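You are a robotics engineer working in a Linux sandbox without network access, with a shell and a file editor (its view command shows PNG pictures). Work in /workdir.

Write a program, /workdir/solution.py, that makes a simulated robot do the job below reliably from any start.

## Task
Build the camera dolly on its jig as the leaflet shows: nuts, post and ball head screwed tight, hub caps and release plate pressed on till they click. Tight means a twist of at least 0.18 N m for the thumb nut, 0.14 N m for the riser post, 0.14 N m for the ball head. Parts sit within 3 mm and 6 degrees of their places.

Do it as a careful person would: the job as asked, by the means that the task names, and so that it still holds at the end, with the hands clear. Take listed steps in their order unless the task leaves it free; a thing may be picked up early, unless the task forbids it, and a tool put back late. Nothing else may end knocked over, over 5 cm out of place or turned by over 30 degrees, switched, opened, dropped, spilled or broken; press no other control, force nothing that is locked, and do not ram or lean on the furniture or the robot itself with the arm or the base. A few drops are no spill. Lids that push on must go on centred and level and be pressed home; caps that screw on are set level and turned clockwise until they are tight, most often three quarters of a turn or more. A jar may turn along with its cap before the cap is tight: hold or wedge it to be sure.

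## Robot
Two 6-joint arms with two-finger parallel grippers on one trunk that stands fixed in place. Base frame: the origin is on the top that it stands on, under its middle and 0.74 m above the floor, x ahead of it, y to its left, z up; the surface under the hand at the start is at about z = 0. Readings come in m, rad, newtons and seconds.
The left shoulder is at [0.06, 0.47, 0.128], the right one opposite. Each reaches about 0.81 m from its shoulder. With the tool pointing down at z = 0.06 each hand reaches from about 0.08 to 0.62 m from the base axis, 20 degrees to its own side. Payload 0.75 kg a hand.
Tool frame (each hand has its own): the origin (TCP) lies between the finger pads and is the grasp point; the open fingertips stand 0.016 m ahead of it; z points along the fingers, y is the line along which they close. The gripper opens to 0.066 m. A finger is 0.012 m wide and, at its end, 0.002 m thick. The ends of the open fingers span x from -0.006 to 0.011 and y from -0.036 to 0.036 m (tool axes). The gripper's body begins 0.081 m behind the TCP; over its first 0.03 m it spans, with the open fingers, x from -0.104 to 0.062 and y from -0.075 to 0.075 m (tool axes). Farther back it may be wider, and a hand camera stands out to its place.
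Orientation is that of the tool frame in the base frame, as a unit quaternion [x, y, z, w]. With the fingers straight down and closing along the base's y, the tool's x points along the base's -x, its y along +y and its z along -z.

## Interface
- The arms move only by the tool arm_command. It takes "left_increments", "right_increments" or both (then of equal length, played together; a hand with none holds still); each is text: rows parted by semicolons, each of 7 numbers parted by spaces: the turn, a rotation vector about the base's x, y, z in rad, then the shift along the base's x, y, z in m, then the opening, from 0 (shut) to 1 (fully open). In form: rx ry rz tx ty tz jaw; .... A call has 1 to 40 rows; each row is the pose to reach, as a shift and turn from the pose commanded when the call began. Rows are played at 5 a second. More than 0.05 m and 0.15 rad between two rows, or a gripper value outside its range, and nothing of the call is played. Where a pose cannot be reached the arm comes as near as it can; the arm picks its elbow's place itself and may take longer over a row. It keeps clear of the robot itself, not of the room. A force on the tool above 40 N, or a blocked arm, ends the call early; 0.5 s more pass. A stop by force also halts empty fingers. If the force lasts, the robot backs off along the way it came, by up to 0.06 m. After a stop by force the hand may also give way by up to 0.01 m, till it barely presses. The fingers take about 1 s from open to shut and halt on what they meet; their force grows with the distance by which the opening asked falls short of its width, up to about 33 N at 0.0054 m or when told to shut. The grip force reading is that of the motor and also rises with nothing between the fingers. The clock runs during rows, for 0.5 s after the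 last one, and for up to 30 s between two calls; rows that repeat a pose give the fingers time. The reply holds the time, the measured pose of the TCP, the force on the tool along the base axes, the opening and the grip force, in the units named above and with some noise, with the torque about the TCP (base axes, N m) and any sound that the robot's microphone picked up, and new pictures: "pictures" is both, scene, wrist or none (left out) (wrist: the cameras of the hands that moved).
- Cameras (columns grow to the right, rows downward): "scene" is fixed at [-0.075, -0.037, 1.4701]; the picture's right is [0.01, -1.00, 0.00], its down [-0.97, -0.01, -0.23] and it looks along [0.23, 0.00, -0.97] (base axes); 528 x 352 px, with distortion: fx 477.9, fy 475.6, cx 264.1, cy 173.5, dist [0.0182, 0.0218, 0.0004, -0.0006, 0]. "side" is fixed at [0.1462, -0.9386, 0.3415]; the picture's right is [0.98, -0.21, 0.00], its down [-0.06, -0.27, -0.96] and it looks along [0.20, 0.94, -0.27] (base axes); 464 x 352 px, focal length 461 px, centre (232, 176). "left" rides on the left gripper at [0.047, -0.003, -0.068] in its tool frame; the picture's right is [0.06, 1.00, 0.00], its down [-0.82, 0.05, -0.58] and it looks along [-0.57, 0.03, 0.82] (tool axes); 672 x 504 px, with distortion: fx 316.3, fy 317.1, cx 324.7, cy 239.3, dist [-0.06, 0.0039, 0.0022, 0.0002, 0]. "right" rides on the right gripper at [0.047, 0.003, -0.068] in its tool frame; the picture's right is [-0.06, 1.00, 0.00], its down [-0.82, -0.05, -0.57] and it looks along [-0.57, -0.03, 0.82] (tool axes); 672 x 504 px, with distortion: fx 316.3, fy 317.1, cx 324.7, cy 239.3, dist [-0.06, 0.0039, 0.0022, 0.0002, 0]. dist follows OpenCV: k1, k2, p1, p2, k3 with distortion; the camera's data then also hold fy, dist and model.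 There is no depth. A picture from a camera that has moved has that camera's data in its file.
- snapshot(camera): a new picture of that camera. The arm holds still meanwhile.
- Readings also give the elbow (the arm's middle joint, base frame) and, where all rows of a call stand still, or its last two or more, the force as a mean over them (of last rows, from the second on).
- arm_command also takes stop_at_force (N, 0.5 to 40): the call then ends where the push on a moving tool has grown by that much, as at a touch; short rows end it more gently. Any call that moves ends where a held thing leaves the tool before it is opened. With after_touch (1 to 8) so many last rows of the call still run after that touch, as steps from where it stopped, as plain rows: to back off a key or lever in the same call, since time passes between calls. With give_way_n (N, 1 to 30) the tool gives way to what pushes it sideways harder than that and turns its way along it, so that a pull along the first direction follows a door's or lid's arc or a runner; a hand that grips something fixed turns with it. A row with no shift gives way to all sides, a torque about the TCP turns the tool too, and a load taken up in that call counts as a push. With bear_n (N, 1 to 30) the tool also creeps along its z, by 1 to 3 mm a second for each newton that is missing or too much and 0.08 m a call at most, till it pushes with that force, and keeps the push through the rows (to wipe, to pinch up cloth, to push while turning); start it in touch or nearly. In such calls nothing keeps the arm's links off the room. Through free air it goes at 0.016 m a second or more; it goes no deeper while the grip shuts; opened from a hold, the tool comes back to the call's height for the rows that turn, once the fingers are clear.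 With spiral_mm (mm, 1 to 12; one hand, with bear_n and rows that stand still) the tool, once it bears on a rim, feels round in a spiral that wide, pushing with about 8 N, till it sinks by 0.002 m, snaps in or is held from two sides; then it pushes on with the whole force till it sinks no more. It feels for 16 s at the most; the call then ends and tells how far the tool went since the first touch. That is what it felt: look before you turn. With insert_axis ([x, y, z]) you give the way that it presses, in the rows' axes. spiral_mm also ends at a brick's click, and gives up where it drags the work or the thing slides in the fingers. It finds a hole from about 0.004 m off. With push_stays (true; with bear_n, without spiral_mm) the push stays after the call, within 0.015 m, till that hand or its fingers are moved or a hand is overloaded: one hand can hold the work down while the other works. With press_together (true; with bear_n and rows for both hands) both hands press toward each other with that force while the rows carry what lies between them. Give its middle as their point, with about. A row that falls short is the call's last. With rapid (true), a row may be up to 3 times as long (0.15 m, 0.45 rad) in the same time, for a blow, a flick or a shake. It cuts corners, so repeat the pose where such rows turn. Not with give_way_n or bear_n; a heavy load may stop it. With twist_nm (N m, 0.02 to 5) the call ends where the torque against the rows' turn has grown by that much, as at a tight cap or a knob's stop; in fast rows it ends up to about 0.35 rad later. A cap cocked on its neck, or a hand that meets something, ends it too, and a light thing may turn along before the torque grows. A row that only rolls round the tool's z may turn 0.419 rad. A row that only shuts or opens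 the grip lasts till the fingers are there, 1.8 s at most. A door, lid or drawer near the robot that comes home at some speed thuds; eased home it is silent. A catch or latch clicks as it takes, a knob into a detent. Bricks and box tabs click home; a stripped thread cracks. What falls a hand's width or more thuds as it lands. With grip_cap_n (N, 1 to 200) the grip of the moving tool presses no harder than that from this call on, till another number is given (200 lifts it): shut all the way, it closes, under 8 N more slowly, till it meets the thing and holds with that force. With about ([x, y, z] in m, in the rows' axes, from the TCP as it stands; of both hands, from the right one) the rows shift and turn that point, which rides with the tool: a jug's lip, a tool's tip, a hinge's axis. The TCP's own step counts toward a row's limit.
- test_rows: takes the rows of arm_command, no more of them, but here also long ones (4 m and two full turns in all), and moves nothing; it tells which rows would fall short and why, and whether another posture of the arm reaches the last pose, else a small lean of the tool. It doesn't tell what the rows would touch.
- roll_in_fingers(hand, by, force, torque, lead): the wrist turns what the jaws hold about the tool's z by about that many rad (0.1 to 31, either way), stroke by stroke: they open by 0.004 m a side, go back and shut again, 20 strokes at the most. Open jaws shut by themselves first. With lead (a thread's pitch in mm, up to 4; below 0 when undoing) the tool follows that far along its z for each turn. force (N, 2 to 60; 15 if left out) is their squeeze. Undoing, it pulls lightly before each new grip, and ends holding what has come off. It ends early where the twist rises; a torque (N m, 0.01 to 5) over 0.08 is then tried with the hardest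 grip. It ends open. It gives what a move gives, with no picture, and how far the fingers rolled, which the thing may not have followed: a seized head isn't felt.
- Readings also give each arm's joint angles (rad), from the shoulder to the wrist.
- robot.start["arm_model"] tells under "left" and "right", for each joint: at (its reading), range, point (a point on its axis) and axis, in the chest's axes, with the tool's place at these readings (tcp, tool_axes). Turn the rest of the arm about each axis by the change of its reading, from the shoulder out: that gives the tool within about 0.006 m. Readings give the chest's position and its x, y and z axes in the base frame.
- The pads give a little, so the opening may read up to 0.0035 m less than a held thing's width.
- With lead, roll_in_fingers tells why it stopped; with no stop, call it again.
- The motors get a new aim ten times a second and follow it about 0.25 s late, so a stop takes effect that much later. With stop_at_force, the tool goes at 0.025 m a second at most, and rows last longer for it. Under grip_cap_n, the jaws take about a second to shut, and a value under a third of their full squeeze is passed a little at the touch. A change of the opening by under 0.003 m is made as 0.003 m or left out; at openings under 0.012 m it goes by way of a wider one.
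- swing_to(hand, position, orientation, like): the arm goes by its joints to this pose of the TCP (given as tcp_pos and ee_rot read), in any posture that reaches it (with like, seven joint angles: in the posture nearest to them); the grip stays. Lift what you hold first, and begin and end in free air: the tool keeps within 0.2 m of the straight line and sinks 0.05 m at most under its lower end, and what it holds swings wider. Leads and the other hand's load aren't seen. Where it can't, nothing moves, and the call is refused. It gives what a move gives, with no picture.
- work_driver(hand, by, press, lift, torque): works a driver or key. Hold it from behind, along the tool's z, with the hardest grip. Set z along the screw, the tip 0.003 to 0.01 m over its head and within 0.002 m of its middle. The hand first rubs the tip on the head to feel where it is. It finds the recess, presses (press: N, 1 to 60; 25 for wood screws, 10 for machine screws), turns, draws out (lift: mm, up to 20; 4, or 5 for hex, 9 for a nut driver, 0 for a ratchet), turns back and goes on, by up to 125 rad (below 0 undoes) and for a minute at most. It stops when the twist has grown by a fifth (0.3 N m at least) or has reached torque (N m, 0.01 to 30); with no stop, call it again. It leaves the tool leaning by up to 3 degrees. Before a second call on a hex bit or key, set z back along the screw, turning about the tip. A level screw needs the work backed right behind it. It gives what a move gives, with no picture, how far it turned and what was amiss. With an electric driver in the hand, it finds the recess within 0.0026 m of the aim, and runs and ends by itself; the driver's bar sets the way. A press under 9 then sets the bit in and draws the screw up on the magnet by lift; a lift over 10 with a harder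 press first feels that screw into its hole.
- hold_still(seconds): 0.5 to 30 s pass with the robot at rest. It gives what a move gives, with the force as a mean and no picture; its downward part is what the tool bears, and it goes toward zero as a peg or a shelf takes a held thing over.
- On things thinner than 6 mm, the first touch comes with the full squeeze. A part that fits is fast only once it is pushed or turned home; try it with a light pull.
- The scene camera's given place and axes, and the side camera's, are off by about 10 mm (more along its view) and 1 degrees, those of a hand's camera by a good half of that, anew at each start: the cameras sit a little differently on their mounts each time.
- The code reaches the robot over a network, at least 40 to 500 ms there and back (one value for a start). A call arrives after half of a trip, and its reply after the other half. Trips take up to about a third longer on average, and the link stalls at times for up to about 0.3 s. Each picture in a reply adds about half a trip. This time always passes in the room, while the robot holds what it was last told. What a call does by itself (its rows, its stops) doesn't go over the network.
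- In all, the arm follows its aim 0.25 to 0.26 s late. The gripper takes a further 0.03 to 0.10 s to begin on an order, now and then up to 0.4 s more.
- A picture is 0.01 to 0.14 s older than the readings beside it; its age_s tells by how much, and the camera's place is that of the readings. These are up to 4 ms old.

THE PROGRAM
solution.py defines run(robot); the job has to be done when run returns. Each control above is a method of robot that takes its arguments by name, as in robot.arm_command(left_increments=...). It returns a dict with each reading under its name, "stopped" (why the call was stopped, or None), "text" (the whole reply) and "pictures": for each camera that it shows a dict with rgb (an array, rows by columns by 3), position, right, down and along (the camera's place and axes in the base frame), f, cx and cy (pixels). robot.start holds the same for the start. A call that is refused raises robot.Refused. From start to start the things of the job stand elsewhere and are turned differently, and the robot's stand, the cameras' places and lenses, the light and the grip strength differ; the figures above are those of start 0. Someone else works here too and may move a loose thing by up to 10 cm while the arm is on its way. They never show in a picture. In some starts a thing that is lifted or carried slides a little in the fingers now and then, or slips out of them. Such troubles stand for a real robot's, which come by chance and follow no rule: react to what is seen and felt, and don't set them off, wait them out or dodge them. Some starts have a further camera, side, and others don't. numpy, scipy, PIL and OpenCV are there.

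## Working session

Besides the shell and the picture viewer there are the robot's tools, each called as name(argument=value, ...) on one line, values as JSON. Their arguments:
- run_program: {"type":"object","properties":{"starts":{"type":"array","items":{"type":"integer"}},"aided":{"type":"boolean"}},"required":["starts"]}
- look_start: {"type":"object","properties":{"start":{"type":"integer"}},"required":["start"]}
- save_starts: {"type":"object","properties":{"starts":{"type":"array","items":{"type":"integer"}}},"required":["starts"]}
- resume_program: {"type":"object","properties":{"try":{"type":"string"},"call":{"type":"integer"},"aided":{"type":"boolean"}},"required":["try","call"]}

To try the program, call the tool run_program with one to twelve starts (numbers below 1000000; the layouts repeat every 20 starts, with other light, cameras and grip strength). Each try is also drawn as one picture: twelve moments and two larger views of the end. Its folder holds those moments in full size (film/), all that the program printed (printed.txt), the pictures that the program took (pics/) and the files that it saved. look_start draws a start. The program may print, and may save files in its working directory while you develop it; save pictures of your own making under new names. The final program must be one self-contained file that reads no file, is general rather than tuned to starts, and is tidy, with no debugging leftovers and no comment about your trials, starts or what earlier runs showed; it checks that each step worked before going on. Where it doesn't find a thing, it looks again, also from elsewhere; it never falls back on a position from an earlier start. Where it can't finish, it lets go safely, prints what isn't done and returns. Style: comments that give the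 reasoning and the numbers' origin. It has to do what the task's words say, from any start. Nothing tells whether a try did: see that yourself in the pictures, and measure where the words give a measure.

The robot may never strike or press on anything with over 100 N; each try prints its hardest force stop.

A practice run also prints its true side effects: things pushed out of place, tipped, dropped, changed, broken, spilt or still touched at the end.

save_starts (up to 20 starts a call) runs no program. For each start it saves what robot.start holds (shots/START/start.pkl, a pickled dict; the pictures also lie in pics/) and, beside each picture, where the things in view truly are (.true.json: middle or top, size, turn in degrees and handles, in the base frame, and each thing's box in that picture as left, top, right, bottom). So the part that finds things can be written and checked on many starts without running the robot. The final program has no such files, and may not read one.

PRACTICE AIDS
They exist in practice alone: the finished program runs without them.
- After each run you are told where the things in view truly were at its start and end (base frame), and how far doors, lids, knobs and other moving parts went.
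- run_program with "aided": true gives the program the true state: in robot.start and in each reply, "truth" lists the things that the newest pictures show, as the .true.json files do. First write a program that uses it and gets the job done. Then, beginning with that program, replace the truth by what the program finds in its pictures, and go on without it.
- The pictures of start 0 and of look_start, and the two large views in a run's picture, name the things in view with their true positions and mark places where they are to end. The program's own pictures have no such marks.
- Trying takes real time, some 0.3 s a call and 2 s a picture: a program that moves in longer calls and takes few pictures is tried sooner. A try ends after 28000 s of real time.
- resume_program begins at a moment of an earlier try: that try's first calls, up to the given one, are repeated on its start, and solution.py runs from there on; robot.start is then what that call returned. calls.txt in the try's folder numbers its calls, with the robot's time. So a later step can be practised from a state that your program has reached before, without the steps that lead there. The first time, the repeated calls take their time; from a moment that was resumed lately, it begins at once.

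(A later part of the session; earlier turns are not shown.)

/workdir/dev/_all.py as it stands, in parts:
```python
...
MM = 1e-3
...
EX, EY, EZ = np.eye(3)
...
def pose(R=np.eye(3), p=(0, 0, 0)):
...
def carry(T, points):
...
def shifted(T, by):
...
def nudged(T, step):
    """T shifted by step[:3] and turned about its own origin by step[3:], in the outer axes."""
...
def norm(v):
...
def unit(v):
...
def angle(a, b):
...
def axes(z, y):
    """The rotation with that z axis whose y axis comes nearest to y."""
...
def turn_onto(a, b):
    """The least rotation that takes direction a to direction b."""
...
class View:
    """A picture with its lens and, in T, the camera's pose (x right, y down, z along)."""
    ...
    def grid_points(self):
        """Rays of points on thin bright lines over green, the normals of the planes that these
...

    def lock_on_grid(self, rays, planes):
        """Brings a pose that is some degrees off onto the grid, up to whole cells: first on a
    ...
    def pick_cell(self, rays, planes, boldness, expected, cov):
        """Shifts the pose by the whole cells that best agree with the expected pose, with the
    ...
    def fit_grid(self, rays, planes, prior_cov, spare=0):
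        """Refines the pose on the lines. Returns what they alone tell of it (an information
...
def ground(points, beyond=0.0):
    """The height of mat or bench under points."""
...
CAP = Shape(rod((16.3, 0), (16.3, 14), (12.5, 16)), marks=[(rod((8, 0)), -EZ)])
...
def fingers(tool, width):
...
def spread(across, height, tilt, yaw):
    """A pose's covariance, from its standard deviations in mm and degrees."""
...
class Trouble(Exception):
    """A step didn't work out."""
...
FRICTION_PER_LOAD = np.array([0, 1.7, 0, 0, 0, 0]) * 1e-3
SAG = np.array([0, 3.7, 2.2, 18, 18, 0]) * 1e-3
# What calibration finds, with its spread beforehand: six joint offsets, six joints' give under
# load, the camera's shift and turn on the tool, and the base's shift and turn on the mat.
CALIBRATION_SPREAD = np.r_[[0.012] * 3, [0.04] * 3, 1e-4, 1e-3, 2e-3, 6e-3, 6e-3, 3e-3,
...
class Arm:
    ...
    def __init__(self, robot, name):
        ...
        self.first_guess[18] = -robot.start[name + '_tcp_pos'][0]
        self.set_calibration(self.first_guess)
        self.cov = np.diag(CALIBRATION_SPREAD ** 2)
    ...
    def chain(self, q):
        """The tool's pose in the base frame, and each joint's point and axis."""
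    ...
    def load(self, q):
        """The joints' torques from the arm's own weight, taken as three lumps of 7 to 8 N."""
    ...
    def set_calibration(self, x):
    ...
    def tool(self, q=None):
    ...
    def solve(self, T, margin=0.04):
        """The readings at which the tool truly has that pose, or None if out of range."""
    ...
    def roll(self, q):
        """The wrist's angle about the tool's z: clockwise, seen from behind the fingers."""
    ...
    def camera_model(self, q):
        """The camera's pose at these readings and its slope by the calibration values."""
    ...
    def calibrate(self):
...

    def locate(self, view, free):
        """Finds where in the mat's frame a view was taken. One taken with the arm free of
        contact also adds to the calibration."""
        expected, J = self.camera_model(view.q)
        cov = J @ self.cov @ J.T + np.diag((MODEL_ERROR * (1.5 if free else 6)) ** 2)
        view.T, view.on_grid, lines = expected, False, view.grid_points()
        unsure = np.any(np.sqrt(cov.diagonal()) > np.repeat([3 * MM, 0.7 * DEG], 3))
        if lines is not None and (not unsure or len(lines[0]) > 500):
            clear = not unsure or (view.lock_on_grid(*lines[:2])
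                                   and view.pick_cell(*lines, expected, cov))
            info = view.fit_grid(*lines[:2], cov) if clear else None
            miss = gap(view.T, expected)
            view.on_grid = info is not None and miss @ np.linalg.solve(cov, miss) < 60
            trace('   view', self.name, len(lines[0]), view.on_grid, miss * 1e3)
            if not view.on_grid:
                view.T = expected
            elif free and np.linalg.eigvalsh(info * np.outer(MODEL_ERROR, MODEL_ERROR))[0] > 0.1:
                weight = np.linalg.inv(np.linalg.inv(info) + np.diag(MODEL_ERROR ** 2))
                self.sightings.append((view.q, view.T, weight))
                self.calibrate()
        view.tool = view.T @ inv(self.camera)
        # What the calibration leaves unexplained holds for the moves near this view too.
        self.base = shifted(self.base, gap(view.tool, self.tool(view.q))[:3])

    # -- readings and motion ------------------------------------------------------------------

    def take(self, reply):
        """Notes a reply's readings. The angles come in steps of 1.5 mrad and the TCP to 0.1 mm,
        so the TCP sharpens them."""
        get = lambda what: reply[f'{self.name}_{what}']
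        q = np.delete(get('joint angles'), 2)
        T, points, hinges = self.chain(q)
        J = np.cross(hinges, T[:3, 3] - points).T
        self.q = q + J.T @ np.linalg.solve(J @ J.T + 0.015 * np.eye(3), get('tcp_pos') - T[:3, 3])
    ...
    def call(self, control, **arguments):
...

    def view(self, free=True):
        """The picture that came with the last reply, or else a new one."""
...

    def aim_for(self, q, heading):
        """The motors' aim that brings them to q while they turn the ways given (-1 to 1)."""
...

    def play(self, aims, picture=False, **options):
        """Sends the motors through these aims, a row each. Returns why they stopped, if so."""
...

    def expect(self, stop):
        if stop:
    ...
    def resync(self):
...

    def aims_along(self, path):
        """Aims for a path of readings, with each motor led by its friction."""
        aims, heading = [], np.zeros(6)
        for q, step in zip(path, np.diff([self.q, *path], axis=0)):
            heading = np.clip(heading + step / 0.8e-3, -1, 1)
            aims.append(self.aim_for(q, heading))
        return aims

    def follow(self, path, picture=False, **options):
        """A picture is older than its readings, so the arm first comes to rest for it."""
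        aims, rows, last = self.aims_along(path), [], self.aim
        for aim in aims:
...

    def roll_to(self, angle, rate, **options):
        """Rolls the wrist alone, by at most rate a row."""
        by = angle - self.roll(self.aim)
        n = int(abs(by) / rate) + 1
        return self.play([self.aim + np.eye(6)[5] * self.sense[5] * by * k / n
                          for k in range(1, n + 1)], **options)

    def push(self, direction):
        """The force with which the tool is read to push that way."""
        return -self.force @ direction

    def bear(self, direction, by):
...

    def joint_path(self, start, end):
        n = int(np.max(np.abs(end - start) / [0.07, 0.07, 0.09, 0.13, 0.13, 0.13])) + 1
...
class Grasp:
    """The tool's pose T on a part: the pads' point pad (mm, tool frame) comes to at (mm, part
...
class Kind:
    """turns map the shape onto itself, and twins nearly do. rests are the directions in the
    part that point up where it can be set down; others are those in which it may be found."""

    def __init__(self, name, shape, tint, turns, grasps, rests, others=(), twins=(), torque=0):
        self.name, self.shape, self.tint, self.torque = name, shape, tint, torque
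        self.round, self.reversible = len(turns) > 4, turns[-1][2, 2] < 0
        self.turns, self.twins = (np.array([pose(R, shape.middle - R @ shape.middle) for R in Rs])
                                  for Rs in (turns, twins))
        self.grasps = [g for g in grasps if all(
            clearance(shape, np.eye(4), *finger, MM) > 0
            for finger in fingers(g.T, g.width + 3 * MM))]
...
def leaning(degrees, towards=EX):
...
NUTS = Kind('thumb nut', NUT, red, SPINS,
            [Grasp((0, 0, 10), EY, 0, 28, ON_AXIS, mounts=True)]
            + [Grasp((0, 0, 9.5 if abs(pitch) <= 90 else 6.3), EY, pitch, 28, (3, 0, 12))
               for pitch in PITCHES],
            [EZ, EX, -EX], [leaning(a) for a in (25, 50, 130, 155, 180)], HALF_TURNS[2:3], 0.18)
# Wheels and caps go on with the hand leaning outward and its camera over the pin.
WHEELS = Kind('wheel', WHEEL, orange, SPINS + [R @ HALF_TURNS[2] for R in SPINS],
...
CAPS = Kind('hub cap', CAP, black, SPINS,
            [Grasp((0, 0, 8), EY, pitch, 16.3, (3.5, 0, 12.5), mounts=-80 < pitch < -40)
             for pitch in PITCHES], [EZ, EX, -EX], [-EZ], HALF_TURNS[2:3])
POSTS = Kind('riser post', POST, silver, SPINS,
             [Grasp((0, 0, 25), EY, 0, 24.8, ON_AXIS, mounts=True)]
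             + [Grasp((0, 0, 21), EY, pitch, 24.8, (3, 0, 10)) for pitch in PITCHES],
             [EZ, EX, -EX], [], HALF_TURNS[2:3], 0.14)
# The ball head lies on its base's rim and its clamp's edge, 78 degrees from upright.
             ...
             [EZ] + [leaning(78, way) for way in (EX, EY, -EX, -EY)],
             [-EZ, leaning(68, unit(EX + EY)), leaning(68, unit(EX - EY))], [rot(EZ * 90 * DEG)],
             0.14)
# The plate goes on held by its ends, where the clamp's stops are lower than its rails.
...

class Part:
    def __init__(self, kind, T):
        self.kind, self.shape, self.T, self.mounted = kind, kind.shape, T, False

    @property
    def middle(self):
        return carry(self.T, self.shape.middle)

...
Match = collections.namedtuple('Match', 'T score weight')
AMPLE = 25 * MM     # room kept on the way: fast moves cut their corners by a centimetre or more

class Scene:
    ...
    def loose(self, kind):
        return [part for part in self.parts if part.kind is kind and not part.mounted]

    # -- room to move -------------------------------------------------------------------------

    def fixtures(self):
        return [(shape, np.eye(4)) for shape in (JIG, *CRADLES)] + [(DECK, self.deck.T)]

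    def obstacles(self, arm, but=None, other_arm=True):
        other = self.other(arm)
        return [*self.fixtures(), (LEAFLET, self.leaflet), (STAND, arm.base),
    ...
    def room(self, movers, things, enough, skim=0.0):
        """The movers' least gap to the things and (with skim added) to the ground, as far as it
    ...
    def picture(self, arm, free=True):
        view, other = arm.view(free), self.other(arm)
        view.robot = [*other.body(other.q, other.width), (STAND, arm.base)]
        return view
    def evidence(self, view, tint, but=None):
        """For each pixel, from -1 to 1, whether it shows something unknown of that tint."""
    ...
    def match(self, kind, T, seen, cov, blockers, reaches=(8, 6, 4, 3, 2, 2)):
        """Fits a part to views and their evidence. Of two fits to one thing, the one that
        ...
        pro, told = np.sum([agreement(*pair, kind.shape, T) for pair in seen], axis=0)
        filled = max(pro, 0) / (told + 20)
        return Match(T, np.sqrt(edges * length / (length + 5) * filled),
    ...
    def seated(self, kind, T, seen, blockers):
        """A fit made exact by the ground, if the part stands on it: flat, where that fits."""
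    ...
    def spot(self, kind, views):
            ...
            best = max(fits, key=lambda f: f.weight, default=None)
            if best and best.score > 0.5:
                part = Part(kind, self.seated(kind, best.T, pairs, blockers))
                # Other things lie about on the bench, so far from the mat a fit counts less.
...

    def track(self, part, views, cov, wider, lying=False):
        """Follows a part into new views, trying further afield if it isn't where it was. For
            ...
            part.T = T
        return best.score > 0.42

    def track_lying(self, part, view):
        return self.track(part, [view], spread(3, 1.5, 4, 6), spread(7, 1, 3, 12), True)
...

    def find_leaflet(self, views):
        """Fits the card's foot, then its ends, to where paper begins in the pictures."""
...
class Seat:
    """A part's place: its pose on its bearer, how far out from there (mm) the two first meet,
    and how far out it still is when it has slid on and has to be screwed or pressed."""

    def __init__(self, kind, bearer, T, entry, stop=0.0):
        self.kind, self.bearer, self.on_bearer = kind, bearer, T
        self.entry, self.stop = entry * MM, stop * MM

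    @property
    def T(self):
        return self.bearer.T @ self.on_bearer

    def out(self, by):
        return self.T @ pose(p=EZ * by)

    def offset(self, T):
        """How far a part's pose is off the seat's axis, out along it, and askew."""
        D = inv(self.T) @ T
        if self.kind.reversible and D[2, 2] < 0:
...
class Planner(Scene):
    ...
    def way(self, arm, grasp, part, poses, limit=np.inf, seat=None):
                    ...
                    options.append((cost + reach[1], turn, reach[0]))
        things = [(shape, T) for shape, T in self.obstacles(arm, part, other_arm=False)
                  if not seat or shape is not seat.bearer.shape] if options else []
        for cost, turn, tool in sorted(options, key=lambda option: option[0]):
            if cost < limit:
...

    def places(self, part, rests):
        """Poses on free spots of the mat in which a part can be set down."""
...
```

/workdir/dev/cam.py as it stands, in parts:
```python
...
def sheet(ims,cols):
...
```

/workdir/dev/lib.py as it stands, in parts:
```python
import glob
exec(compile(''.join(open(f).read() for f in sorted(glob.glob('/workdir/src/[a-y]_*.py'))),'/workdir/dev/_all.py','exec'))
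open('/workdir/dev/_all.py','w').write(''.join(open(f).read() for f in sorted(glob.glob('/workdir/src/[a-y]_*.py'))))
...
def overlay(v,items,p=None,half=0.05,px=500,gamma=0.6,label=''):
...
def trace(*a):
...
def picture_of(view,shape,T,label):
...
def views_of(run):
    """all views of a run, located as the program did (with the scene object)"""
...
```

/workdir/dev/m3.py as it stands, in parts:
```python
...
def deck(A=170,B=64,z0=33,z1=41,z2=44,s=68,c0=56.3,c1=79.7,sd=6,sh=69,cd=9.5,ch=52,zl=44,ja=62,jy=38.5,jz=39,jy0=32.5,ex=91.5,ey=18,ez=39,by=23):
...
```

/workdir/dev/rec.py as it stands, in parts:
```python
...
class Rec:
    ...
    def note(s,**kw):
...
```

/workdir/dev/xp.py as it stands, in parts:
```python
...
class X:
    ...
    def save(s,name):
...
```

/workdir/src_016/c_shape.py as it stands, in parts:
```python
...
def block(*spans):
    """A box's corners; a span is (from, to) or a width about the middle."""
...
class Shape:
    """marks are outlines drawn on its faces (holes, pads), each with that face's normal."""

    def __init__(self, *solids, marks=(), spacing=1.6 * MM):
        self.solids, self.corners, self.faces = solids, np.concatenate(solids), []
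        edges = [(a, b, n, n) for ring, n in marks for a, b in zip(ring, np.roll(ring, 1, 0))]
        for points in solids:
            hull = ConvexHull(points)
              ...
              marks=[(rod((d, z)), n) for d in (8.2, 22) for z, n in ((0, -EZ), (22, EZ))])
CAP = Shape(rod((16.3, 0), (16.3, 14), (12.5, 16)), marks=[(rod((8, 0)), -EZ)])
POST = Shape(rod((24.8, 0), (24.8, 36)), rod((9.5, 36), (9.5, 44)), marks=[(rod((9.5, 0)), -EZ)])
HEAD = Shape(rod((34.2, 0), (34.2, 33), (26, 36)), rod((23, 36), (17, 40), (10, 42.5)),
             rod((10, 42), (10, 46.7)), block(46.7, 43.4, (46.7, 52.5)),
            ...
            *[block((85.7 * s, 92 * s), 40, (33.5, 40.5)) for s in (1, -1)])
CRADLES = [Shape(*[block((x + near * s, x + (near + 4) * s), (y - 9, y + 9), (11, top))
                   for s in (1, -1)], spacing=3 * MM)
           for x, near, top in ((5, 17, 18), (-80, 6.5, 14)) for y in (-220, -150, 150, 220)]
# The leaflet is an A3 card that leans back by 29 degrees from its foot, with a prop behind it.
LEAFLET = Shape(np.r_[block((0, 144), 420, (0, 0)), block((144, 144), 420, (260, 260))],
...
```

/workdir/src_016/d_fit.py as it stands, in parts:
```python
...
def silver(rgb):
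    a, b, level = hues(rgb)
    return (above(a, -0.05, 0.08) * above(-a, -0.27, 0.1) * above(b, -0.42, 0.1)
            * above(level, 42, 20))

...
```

View /workdir/v/a.png

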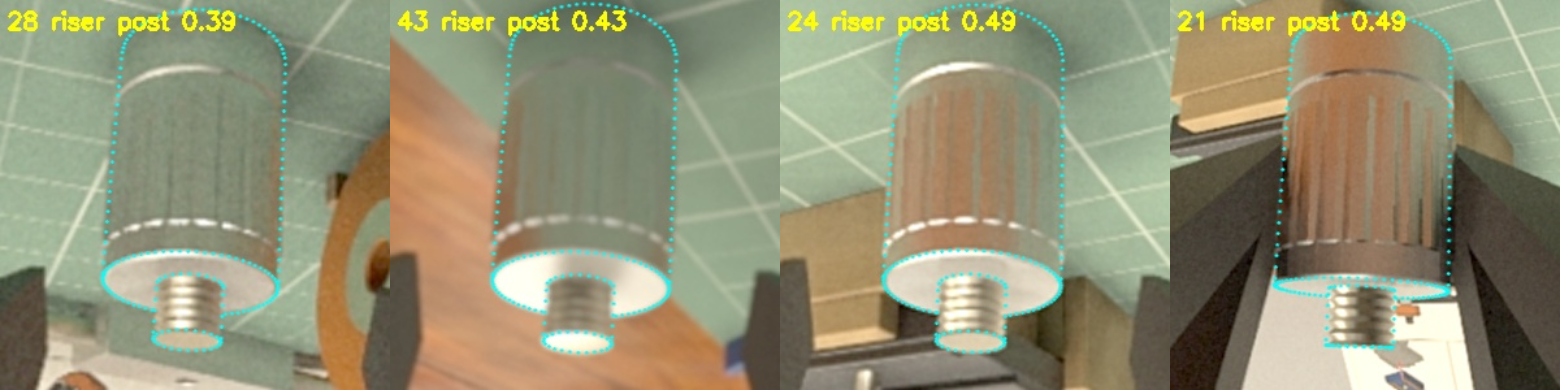

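```bash
cd /workdir; python - <<'E'
import re
def sub(f,a,b,n=1):
    s=open(f).read(); assert s.count(a)>=1,(f,a); assert n==0 or s.count(a)==n,(f,a,s.count(a)); open(f,'w').write(s.replace(a,b))
f='src/c_shape.py'
sub(f,'''    """marks are outlines drawn on its faces (holes, pads), each with that face's normal."""

    def __init__(self, *solids, marks=(), spacing=1.6 * MM):
        self.solids, self.corners, self.faces = solids, np.concatenate(solids), []
        edges = [(a, b, n, n) for ring, n in marks for a, b in zip(ring, np.roll(ring, 1, 0))]
''','''    """marks are outlines drawn on its faces (holes, pads), each with that face's normal; seams
    are rings drawn round its z axis."""

    def __init__(self, *solids, marks=(), seams=(), spacing=1.6 * MM):
        self.solids, self.corners, self.faces = solids, np.concatenate(solids), []
        edges = [(a, b, n, n) for ring, n in marks for a, b in zip(ring, np.roll(ring, 1, 0))]
        edges += [(a, b, *[unit((a + b) * [1, 1, 0])] * 2)
                  for ring in seams for a, b in zip(ring, np.roll(ring, 1, 0))]
''')
sub(f,'''CAP = Shape(rod((16.3, 0), (16.3, 14), (12.5, 16)), marks=[(rod((8, 0)), -EZ)])
POST = Shape(rod((24.8, 0), (24.8, 36)), rod((9.5, 36), (9.5, 44)), marks=[(rod((9.5, 0)), -EZ)])
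''','''CAP = Shape(rod((16.3, 0), (16.3, 14), (12.5, 16)), marks=[(rod((8, 0)), -EZ)],
            seams=[rod((16.3, 10))])
POST = Shape(rod((24.8, 0), (24.8, 36)), rod((9.5, 36), (9.5, 44)), marks=[(rod((9.5, 0)), -EZ)],
             seams=[rod((24.8, 11)), rod((24.8, 33))])
''')
sub(f,'''CRADLES = [Shape(*[block((x + near * s, x + (near + 4) * s), (y - 9, y + 9), (11, top))
                   for s in (1, -1)], spacing=3 * MM)
           for x, near, top in ((5, 17, 18), (-80, 6.5, 14)) for y in (-220, -150, 150, 220)]
''','''CRADLES = [Shape(*[block((near * s, far * s), length, (11, top)) + np.array([x, y, 0]) * MM
                   for s in (1, -1)], spacing=3 * MM)
           for x, near, far, length, top in ((5, 17, 21, 18, 18), (-80, 6.5, 11.5, 14.4, 14))
           for y in (-220, -150, 150, 220)]
''')
f='src/d_fit.py'
sub(f,'''    a, b, level = hues(rgb)
    return above(a, -0.07, 0.1) * above(-a, -0.33, 0.15) * above(-level, -100, 30)
''','''    """Glossy black takes on the mat's green, but stays far darker than the mat in shade."""
    a, b, level = hues(rgb)
    return (np.maximum(above(a, -0.07, 0.1), above(-level, -42, 14)) * above(-a, -0.33, 0.15)
            * above(-level, -100, 30))
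''')
E
cd dev; cat p1.py; cat > p7.py <<'E'
from lib import *
import sys
ims=[]
def go(run,n,kind,k0):
    s,V=views_of(run); v=V[n]
    log=load(glob.glob('/workdir/runs/'+run+'*/log.pkl')[0])
    return s,v
s,V=views_of('016_start17')
lines=[l for l in open('/workdir/runs/016_start17/trace.txt') if 'plan riser' in l]; print(lines)
E
python p7.py
```

```text
from lib import *
import sys,json,os
def survey(run,count=14):
    log=load(run+'/log.pkl'); s=Scene(Fake(log[0][3])); views=[]
    for n,name,kw,o,dt,tm in log:
        if o is None or len(views)>=count: continue
        for a in s.arms: a.take(o)
        for a in s.arms:
            if a.fresh is not None: views.append(s.picture(a))
    for v in views[2:]:
        if not v.on_grid: v.arm.locate(v,True)
    return s,views
def truth(n):
    T={}
    for f in glob.glob(f'/workdir/shots/{n%20}/pics/*.true.json'):
        J=json.load(open(f)); J=J['things'] if isinstance(J,dict) else J
        for t in J: T[(t['name'],tuple(t['centre']))]=t
    org=[np.array(k[1])*[1,1,0] for k in T if 'deck' in k[0]][0]
    return [dict(t,centre=np.array(t['centre'])-org) for t in T.values()]
if __name__=='__main__':
  ims=[]
  for run in sys.argv[1:]:
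    n=int(run.split('start')[1]); s,views=survey('../runs/'+run); t0=time.process_time(); s.find_leaflet(views); tr=truth(n); s.track_deck(views[2:]); s.spot_in_cradles(views[2:]); print(len(s.parts),gap(s.deck.T,np.eye(4))*1e3,end=' ')
    print('start',n,'leaflet',s.leaflet[:2,3]*1e3,'%.0f'%(rotvec(s.leaflet[:3,:3])[2]/DEG),'offgrid',[i for i,v in enumerate(views) if not v.on_grid])
    for kind in (NUTS,PLATES,AXLES,POSTS,HEADS):
        found=s.spot(kind,views[2:]); line=[]
        for sc,p in sorted(found,key=lambda f:-f[0]):
            t=min([t for t in tr if kind.name in t['name']],key=lambda t:norm(t['centre']-p.middle)); e=(p.middle-t['centre'])*1e3
            if p in s.parts:
                tilt=angle(p.T[:3,2],EZ)/DEG
                line.append('%.2f(%.0f,%.0f,%.0f|%.0f/%d)'%(sc,*e,tilt,t['tilt']) if kind not in (WHEELS,CAPS) else '%.2f(%.1f%s)'%(sc,norm(e),'' if kind is WHEELS or p.T[1,2]*p.T[1,3]>0 else ' FLIP'))
                if kind not in (WHEELS,CAPS):
                    v=min((v for v in views[2:] if in_sight(v,p.middle[None])[0]),key=lambda v:norm(v.T[:3,3]-p.middle)); ims.append(overlay(v,[(p.shape,p.T)],p.middle,p.shape.radius*1.25,180,label=n))
            elif norm(e)>15 and sc>0.3: line.append('x%.2f[%.0f,%.0f]'%(sc,*p.middle[:2]*1e3))
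        print('  ',kind.name[-4:],'' if len(s.loose(kind))==COUNTS[kind] else 'MISSING',*line[:4],end='')
    print('   cpu %.0f'%(time.process_time()-t0))
  save('a',sheet(ims,7))
['[15 62] plan riser post 1 8.4 left pick 1.7 slack 5.0 tilt 45 [ 69.47 347.17  23.35] [-118.00   55.00   11.00]\n', '[24 118] plan riser post 0 -2.5 right pick 0.0 slack 5.0 tilt 1 [-118.86   56.12   33.55] None\n']
```

```bash
cd /workdir/dev; cat > p7.py <<'E'
from lib import *
ims=[]
def look(run,n,kind,Ts,half):
    s,V=views_of(run); v=V[n]; seen=[(v,s.evidence(v,kind.tint))]
    best=max((s.match(kind,T,seen,spread(3,0.3,1,10),[]) for T in Ts),key=lambda f:f.score)
    print(run,n,[round(s.match(kind,T,seen,spread(3,0.3,1,10),[]).weight,1) for T in Ts],best.score,best.T[:3,3]*1e3)
    p=carry(best.T,kind.shape.middle)
    ims.append(overlay(v,[(kind.shape,best.T)],p,half,380,label=n)); ims.append(overlay(v,[],p,half,380))
look('016_start17',24,POSTS,[pose(p=[-.1188,.056,.011])],0.03)
import re
for run in ('016_start18','016_start3','016_start14'):
    L=open('/workdir/runs/%s/trace.txt'%run).read().split('\n')
    i=[i for i,l in enumerate(L) if 'plan hub' in l][0]; mid=np.array([float(x) for x in re.findall(r'\[([^\[\]]*)\] None',L[i])[0].split()])*MM
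    n=int([l for l in L[i:] if 'track hub' in l][0][1:].split()[0])
    Ts=[pose(R,mid-R@CAP.middle) for R in (axes(EY*np.sign(mid[1]),EX),axes(-EY*np.sign(mid[1]),EX))]
    look(run,n,CAPS,Ts,0.016)
save('a',sheet(ims,4))
E
python p7.py
```

```text
016_start17 24 [np.float64(13.3)] 0.466241930964435 [-119.78   56.80   11.81]Traceback (most recent call last):
  File "/workdir/dev/p7.py", line 13, in <module>
    i=[i for i,l in enumerate(L) if 'plan hub' in l][0]; mid=np.array([float(x) for x in re.findall(r'\[([^\[\]]*)\] None',L[i])[0].split()])*MM
      ~~~~~~~~~~~~~~~~~~~~~~~~~~~~~~~~~~~~~~~~~~~~~~^^^
IndexError: list index out of range
```

View /workdir/v/a.png

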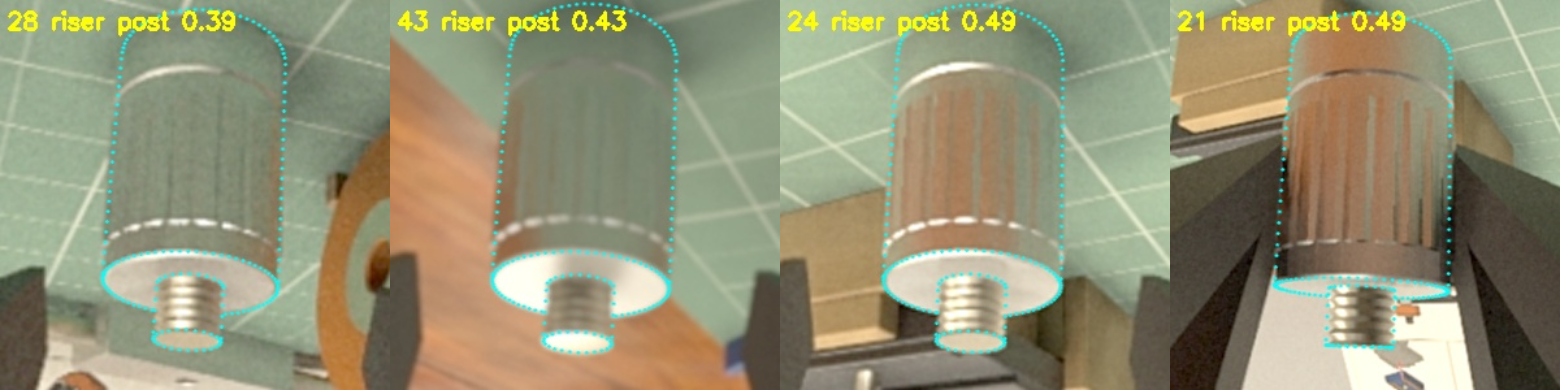

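```bash
cd /workdir/dev; grep -l "plan hub" ../runs/016*/trace.txt; sed -i "s/for run in ('016_start18','016_start3','016_start14')/for run in ('016_start0','016_start3','016_start14')/" p7.py; python p7.py
```

```text
../runs/016_start0/trace.txt
../runs/016_start10/trace.txt
../runs/016_start14/trace.txt
../runs/016_start3/trace.txt
016_start17 24 [np.float64(13.3)] 0.466241930964435 [-119.78   56.80   11.81]
016_start0 157 [np.float64(-4.4), np.float64(-1.2)] 0.3003708930834859 [-79.28 160.14  19.11]
016_start3 99 [np.float64(36.1), np.float64(14.3)] 0.834461491813238 [-80.10 142.23  19.31]
016_start14 127 [np.float64(35.6), np.float64(12.4)] 0.8218767288781629 [-80.04 212.27  19.48]
```

View /workdir/v/a.png

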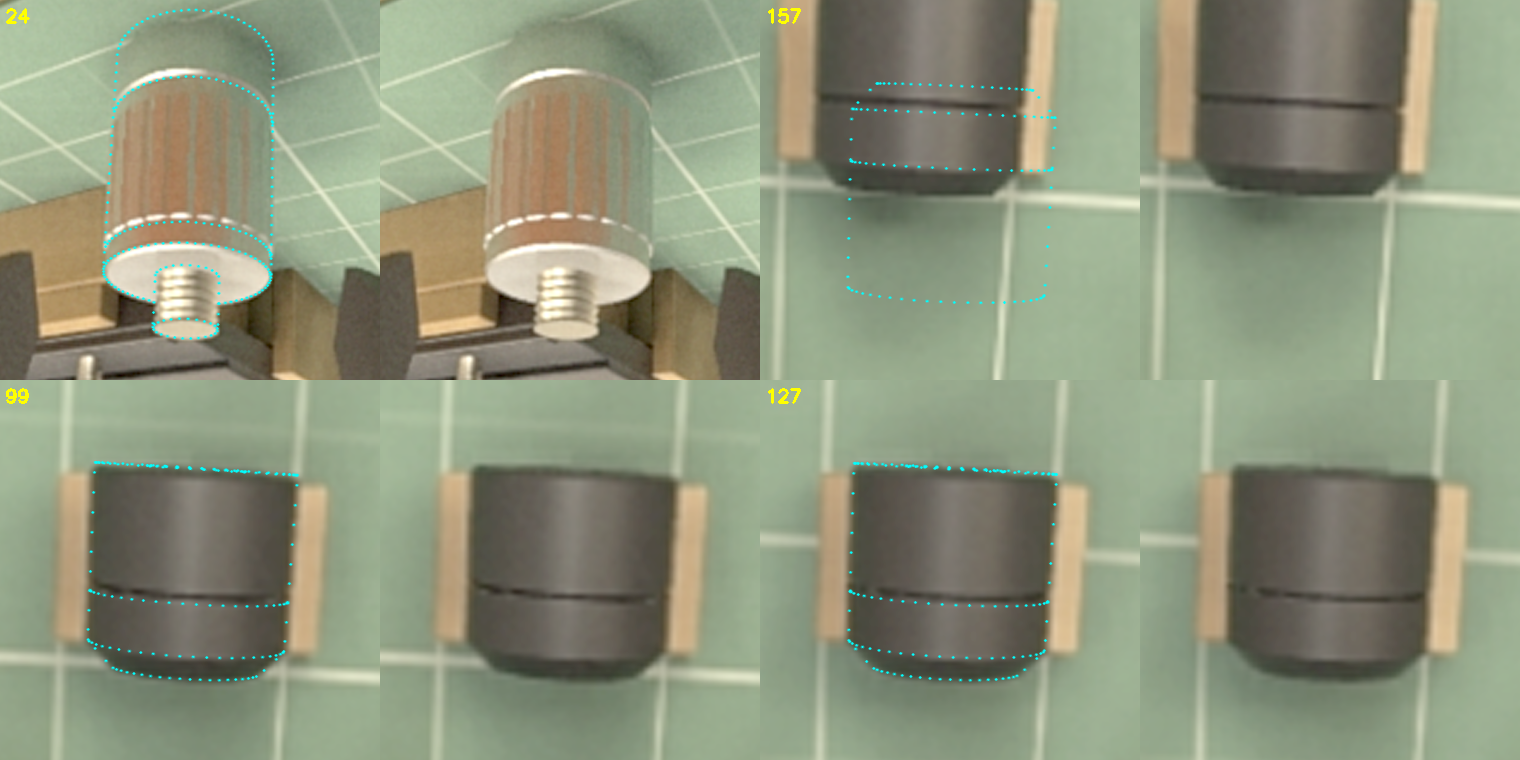

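```bash
cd /workdir; cat > dev/ed.py <<'E'
def sub(f,a,b,n=1):
    f='/workdir/src/'+f+'.py'
    s=open(f).read(); assert s.count(a)>=1,(f,a); assert n==0 or s.count(a)==n,(f,a,s.count(a)); open(f,'w').write(s.replace(a,b))
def cut(f,start,end,b):
    """replaces from start up to (not including) end"""
    f='/workdir/src/'+f+'.py'
    s=open(f).read(); assert s.count(start)==1,(f,start,s.count(start)); i=s.index(start); j=s.index(end,i+1) if end else len(s)
    open(f,'w').write(s[:i]+b+s[j:])
E
cd dev; python - <<'E'
from ed import *
sub('c_shape','seams=[rod((24.8, 11)), rod((24.8, 33))]','seams=[rod((24.8, 10)), rod((24.8, 32))]')
sub('c_shape','seams=[rod((16.3, 10))]','seams=[rod((16.3, 9.8))]')

# ---- arm
sub('e_arm','''SAG = np.array([0, 3.7, 2.2, 18, 18, 0]) * 1e-3
''','''SAG = np.array([0, 3.7, 2.2, 18, 18, 0]) * 1e-3
COMPLIANCE = np.array([6.3, 4.1, 3.1, 18, 18, 77]) * 1e-3     # how far a motor lags for each N m
''')
cut('e_arm','    def locate(self, view, free):','    # -- readings and motion','''    def locate(self, view, free):
        """Finds where in the mat's frame a view was taken. One taken with the arm free of
        contact also adds to the calibration. If the view shows that the mat has been pushed
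        along the bench, this returns how the bench has moved in the mat's frame."""
        expected, J = self.camera_model(view.q)
        cov = J @ self.cov @ J.T + np.diag((MODEL_ERROR * (1.5 if free else 6)) ** 2)
        lines, slid = view.grid_points(), None
        info = view.place(lines, expected, cov)
        if info is None and free and len(self.sightings) > 5:
            slip = np.eye(6)[:, [0, 1, 5]]
            slip[:3, 2] = np.cross(EZ, expected[:3, 3])
            slip = slip * [4 * MM, 5 * MM, 1 * DEG]
            if view.place(lines, expected, cov + slip @ slip.T) is not None:
                R = rot(EZ * gap(view.T, expected)[5])
                slid = pose(R, (view.T[:3, 3] - R @ expected[:3, 3]) * [1, 1, 0])
        elif info is not None and free:
            if np.linalg.eigvalsh(info * np.outer(MODEL_ERROR, MODEL_ERROR))[0] > 0.1:
                weight = np.linalg.inv(np.linalg.inv(info) + np.diag(MODEL_ERROR ** 2))
                self.sightings.append((view.q, view.T, weight))
                self.calibrate()
        trace('   view', self.name, lines and len(lines[0]), view.on_grid, gap(view.T, expected) * 1e3, 'SLID' * (slid is not None))
        view.tool = view.T @ inv(self.camera)
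        # What the calibration leaves unexplained holds for the moves near this view too.
        self.base = shifted(self.base, gap(view.tool, self.tool(view.q))[:3])
        return slid

    def move_base(self, by):
        self.sightings = [(q, by @ seen, weight) for q, seen, weight in self.sightings]
        for x in (self.first_guess, self.calibration):
            x[18:] = gap(by @ nudged(np.eye(4), x[18:]), np.eye(4))
        self.set_calibration(self.calibration)

''')
sub('e_arm','self.set_calibration(self.first_guess)','self.set_calibration(self.first_guess.copy())')
sub('b_view','''    def lock_on_grid(self, rays, planes):''','''    def place(self, lines, expected, cov):
        """Takes the pose that the grid's lines tell, or else the one expected (with covariance
        cov). Returns what the lines tell of it (an information matrix), or None."""
        self.T, info = expected, None
        unsure = np.any(np.sqrt(cov.diagonal()) > np.repeat([3 * MM, 0.7 * DEG], 3))
        if lines is not None and (not unsure or len(lines[0]) > 500 and self.lock_on_grid(
                *lines[:2]) and self.pick_cell(*lines, expected, cov)):
            info = self.fit_grid(*lines[:2], cov)
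        miss = gap(self.T, expected)
        self.on_grid = info is not None and miss @ np.linalg.solve(cov, miss) < 60
        self.T = self.T if self.on_grid else expected
        return info if self.on_grid else None

    def lock_on_grid(self, rays, planes):''')
cut('e_arm','    def view(self, free=True):','    def aim_for','''    def view(self):
        """The picture that came with the last reply, or else a new one."""
        if self.fresh is None:
            self.play([self.aim], picture=True)
        view, self.fresh = View(self.fresh, self.gain), None
        view.arm, view.q, view.width = self, self.q, self.width
        return view

''')
cut('e_arm','    def play(self, aims','    def expect(','''    def aim_to_push(self, force):
        """The motors' aim at which the pads, if held up where they are, push with that force.
        The arm is far stiffer some ways than others, so this isn't simply ahead of them."""
        T, points, hinges = self.chain(self.q)
        torques = np.cross(hinges, carry(T, PAD) - points) @ (force @ self.base[:3, :3])
        return self.aim_for(self.q, 0) + COMPLIANCE * torques

    def rows(self, aims):
        """The argument of arm_command that leads the motors through these aims."""
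        steps = [gap(self.chain(aim)[0], self.chain(self.aim)[0]) for aim in aims]
        return {self.name + '_increments': ';'.join(
            ' '.join('%.6f' % v for v in (*step[3:], *step[:3], self.jaw / OPEN))
            for step in steps)}

    def arrive(self, aim):
        """Notes the end of a call that led to that aim. Returns why it stopped short, if so."""
        self.aim = aim
        note(self)
        stop = self.reply['stopped'] or ('out of reach' in self.reply['text'] and 'no reach')
        if stop:
            trace('   stop', stop)
            self.resync()
        return stop

    def play(self, aims, picture=False, **options):
        """Sends the motors through these aims, a row each. Returns why they stopped, if so."""
        for first in range(0, len(aims), 40):
            batch = aims[first:first + 40]
            self.call('arm_command', **self.rows(batch), **options,
                      pictures='wrist' if picture and first + 40 >= len(aims) else 'none')
            stop = self.arrive(batch[-1])
            if stop:
                return stop
        return None

''')
cut('e_arm','    def aims_along(self, path):','    def follow(','''    def aims_along(self, path):
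        """Aims for a path of readings, with each motor led by its friction. A motor makes up
        about half of its lag in a row, so it turns back later than the path does."""
        aims, heading, at = [], np.zeros(6), self.q
        for q in path:
            step = (q - at) / 2
            heading, at = np.clip(heading + step / 0.4e-3, -1, 1), at + step
            aims.append(self.aim_for(q, heading))
        return aims

''')
cut('e_arm','    def roll_to(self','    def joint_path','''    def roll_to(self, angle, rate, **options):
        """Rolls the wrist alone, by at most rate a row."""
        by = angle - self.roll(self.aim)
        n = int(abs(by) / rate) + 1
        return self.play([self.aim + np.eye(6)[5] * self.sense[5] * by * k / n
                          for k in range(1, n + 1)], **options)

    def relax(self):
        self.play([self.aim_for(self.q, 0)] * 2)

''')

# ---- kinds
sub('f_kind','''    part that point up where it can be set down; others are those in which it may be found."""

    def __init__(self, name, shape, tint, turns, grasps, rests, others=(), twins=(), torque=0):
        self.name, self.shape, self.tint, self.torque = name, shape, tint, torque
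''','''    part that point up where it can be set down; others are those in which it may be found.
    A screwed part has a torque to reach and a thread's lead. gloss is the share of a polished
    part that may mirror its surroundings rather than show its own tint."""

    def __init__(self, name, shape, tint, turns, grasps, rests, others=(), twins=(), torque=0,
                 lead=0, gloss=0):
        self.name, self.shape, self.tint, self.gloss = name, shape, tint, gloss
        self.torque, self.lead = torque, lead * MM
''')
sub('f_kind','[Grasp((0, 0, 10), EY, 0, 28, ON_AXIS, mounts=True)]','[Grasp((0, 0, 9), EY, 0, 28, ON_AXIS, mounts=True)]')
sub('f_kind','''[leaning(a) for a in (25, 50, 130, 155, 180)], HALF_TURNS[2:3], 0.18)''','''[leaning(a) for a in (25, 50, 130, 155, 180)], HALF_TURNS[2:3],
            torque=0.18, lead=1)''')
sub('f_kind','(3.5, 0, 12.5), mounts','(3.5, 0, 13.8), mounts')
sub('f_kind','[], HALF_TURNS[2:3], 0.14)','[], HALF_TURNS[2:3], torque=0.14, lead=1.6, gloss=0.6)')
sub('f_kind',''', [rot(EZ * 90 * DEG)],
             0.14)''',''', SPINS[1:12],
             torque=0.14, lead=1.6)''')
sub('f_kind','''class Part:
    def __init__(self, kind, T):
        self.kind, self.shape, self.T, self.mounted = kind, kind.shape, T, False
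''','''class Part:
    """seat is the seat that it is on, if any; it is mounted once it is known to be fast there."""

    def __init__(self, kind, T):
        self.kind, self.shape, self.T = kind, kind.shape, T
        self.seat, self.mounted = None, False
''')

# ---- scene
sub('g_scene','''        return [part for part in self.parts if part.kind is kind and not part.mounted]
''','''        return [part for part in self.parts if part.kind is kind and not part.mounted]

    def move(self, part, T):
        """Notes a new pose of a part, and so of all that sits on it."""
        for rider in self.parts:
            if rider.seat and rider.seat.bearer is part:
                self.move(rider, T @ inv(part.T) @ rider.T)
        part.T = T
''')
sub('g_scene','''        view, other = arm.view(free), self.other(arm)
''','''        view, other = arm.view(), self.other(arm)
        slid = arm.locate(view, free)
        if slid is not None:
            self.leaflet = slid @ self.leaflet
            for each in self.arms:
                each.move_base(slid)
''')
sub('g_scene','filled = max(pro, 0) / (told + 20)','filled = max(pro, 0) / (told - kind.gloss * (told - pro) + 20)')
cut('g_scene','    def track(self, part','    def find_leaflet','''    def untwinned(self, kind, best, seen, cov, blockers, lying):
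        """Of a fit and those of its twins, the one that accounts for clearly most."""
        twins = [self.match(kind, best.T @ twin, seen, cov, blockers)
                 for twin in kind.twins if lying or twin[2, 2] > 0]
        other = max(twins, key=lambda f: f.weight, default=best)
        trace('   twin %.1f %.1f' % (best.weight, other.weight))
        return other if other.weight > 1.1 * abs(best.weight) else best

    def sight(self, part, T, views, cov, wider=None, lying=False):
        """Fits a known part from the pose T on and, if that goes badly, from further afield as
        well. One that lies about may be any way up, and stands on the ground."""
        kind, blockers = part.kind, self.blockers(part.middle, part)
        seen = [(view, self.evidence(view, kind.tint, part)) for view in views]
        best = self.match(kind, T, seen, cov, blockers)
        first = best.score
        if best.score < 0.62 and wider is not None:
            steps = np.random.default_rng(0).multivariate_normal(np.zeros(6), wider, 24)
            other = max((self.match(kind, nudged(T, step), seen, cov + wider, blockers,
                                    (16, 12, 8, 6, 4, 3, 2, 2)) for step in steps),
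                        key=lambda f: f.score)
            best = other if other.score > best.score + 0.05 else best
        best = self.untwinned(kind, best, seen, cov, blockers, lying)
        best = best._replace(T=self.seated(kind, best.T, seen, blockers)) if lying else best
        trace('  track', kind.name, '%.2f %.2f' % (first, best.score), gap(best.T, T) * 1e3, 'tilt %.1f' % (angle(best.T[:3, 2], EZ) / DEG))
        picture_of(views[-1], part.shape, best.T, kind.name + ' %.2f' % best.score)
        return best

    def track(self, part, views, cov, wider, lying=False):
        """Follows a part into new views. Returns if it was found."""
        found = self.sight(part, part.T, views, cov, wider, lying)
        part.T = found.T if found.score > FOUND else part.T
        return found.score > FOUND

    def track_lying(self, part, view):
        return self.track(part, [view], spread(3, 1.5, 4, 6), spread(7, 1, 8, 12), True)

    def track_deck(self, views):
        """The deck has some play in its jig, and a knock can leave it riding on the jig's wall.
        So if much of it is in sight, a poor fit is started anew from all round, more freely."""
        blockers = [(part.shape, part.T) for part in self.parts] + [(JIG, np.eye(4))]

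        def fitted(T, cov):
            return fit(DECK, DECKS.tint, T, views, cov, (8, 6, 4, 3, 2, 2), blockers)

        level = pose(turn_onto(self.deck.T[:3, 2], EZ) @ self.deck.T[:3, :3],
                     self.deck.T[:3, 3] * [1, 1, 0])
        T, edges, length = fitted(level, spread(1, 0.05, 0.05, 0.7))
        if edges < 0.4 and length > 150:
            other = max((fitted(pose(rot(EZ * yaw * DEG), EY * y * MM), spread(2, 1, 2, 1.5))
                         for y, yaw in itertools.product((-4, -2, 0, 2, 4), (-2, 0, 2))),
                        key=lambda f: f[1])
            trace('  deck first %.2f other %.2f' % (edges, other[1]))
            T, edges, length = other if other[1] > max(edges + 0.15, 0.45) else (T, edges, length)
        trace('  deck %.2f %.0f' % (edges, length), gap(T, np.eye(4)) * 1e3)
        picture_of(views[0], DECK, T, 'deck %.2f' % edges)
        if edges > 0.25 and length > 100:
            self.move(self.deck, T)

''')
sub('g_scene','''            if best and best.score > 0.5:
                part =''','''            if best and best.score > 0.4 and kind is HEADS:     # its clamp may be turned any way
                best = self.untwinned(kind, best, pairs, spread(3, 1.5, 6, 6), blockers, True)
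            if best and best.score > 0.5:
                part =''')
sub('g_scene','''AMPLE = 25''','''FOUND = 0.42        # the score of a fit: good ones have 0.6 to 0.85, those to nothing under 0.3
AMPLE = 25''')

# ---- planning
sub('h_plan','''    and how far out it still is when it has slid on and has to be screwed or pressed."""
''','''    and how far out it still is when it has slid on and has to be screwed or pressed. part is the
    one that is on it, if any, and spun is how far that has been screwed (rad)."""
''')
sub('h_plan','''        self.entry, self.stop = entry * MM, stop * MM
''','''        self.entry, self.stop = entry * MM, stop * MM
        self.part, self.spun = None, 0.0

    def occupy(self, part):
        """Notes that a part, or none, is on the seat."""
        if part is not self.part:
            if self.part:
                self.part.seat = None
            self.part, self.spun = part, 0.0
        if part:
            part.seat = self
''')
sub('h_plan','''    def offset(self, T):''','''    def turn(self, T):
        """The turn with which a part that is about at T would sit squarely."""
        D = inv(self.T) @ T
        if self.kind.torque:
            return pose(turn_onto(D[:3, 2], EZ) @ D[:3, :3])
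        return min(self.kind.turns, key=lambda turn: norm(gap(turn, D)[3:]))

    def offset(self, T):''')
sub('h_plan','''        return best

    def way(self''','''        # Nor may the fingers close on something else, such as a cradle's rails.
        shut = self.room(fingers(tool, grasp.width), things, 3 * MM, 4 * MM) if best[1] else 0
        return best[0], min(best[1], shut + 2 * MM) if shut > 0 else 0

    def way(self''')
sub('h_plan','''        things = [(shape, T) for shape, T in self.obstacles(arm, part, other_arm=False)
                  if not seat or shape is not seat.bearer.shape] if options else []
''','''        # The grasps for mounting from above are made to pass close over the bearer.
        skimmed = seat.bearer.shape if seat and seat.T[2, 2] > 0.7 else None
        things = [(shape, T) for shape, T in self.obstacles(arm, part, other_arm=False)
                  if shape is not skimmed] if options else []
''')
sub('h_plan','''    def places(self, part, rests):''','''    def way_in_place(self, seat, arms):
        """The best way to take hold anew of the part that is on a seat."""
        part = seat.part
        poses = [(turn, part.T @ turn) for turn in part.kind.turns]
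        ways = [self.way(arm, grasp, part, poses, seat=seat)
                for arm in arms for grasp in part.kind.grasps if grasp.mounts]
        if not any(ways):
            raise Trouble(f'there is no way to take hold of the {part.kind.name}')
        return min(filter(None, ways),
                   key=lambda way: way.cost + 2 * self.failures[way.arm, way.grasp])

    def places(self, part, rests):''')
E
```

```text
(no output)
```

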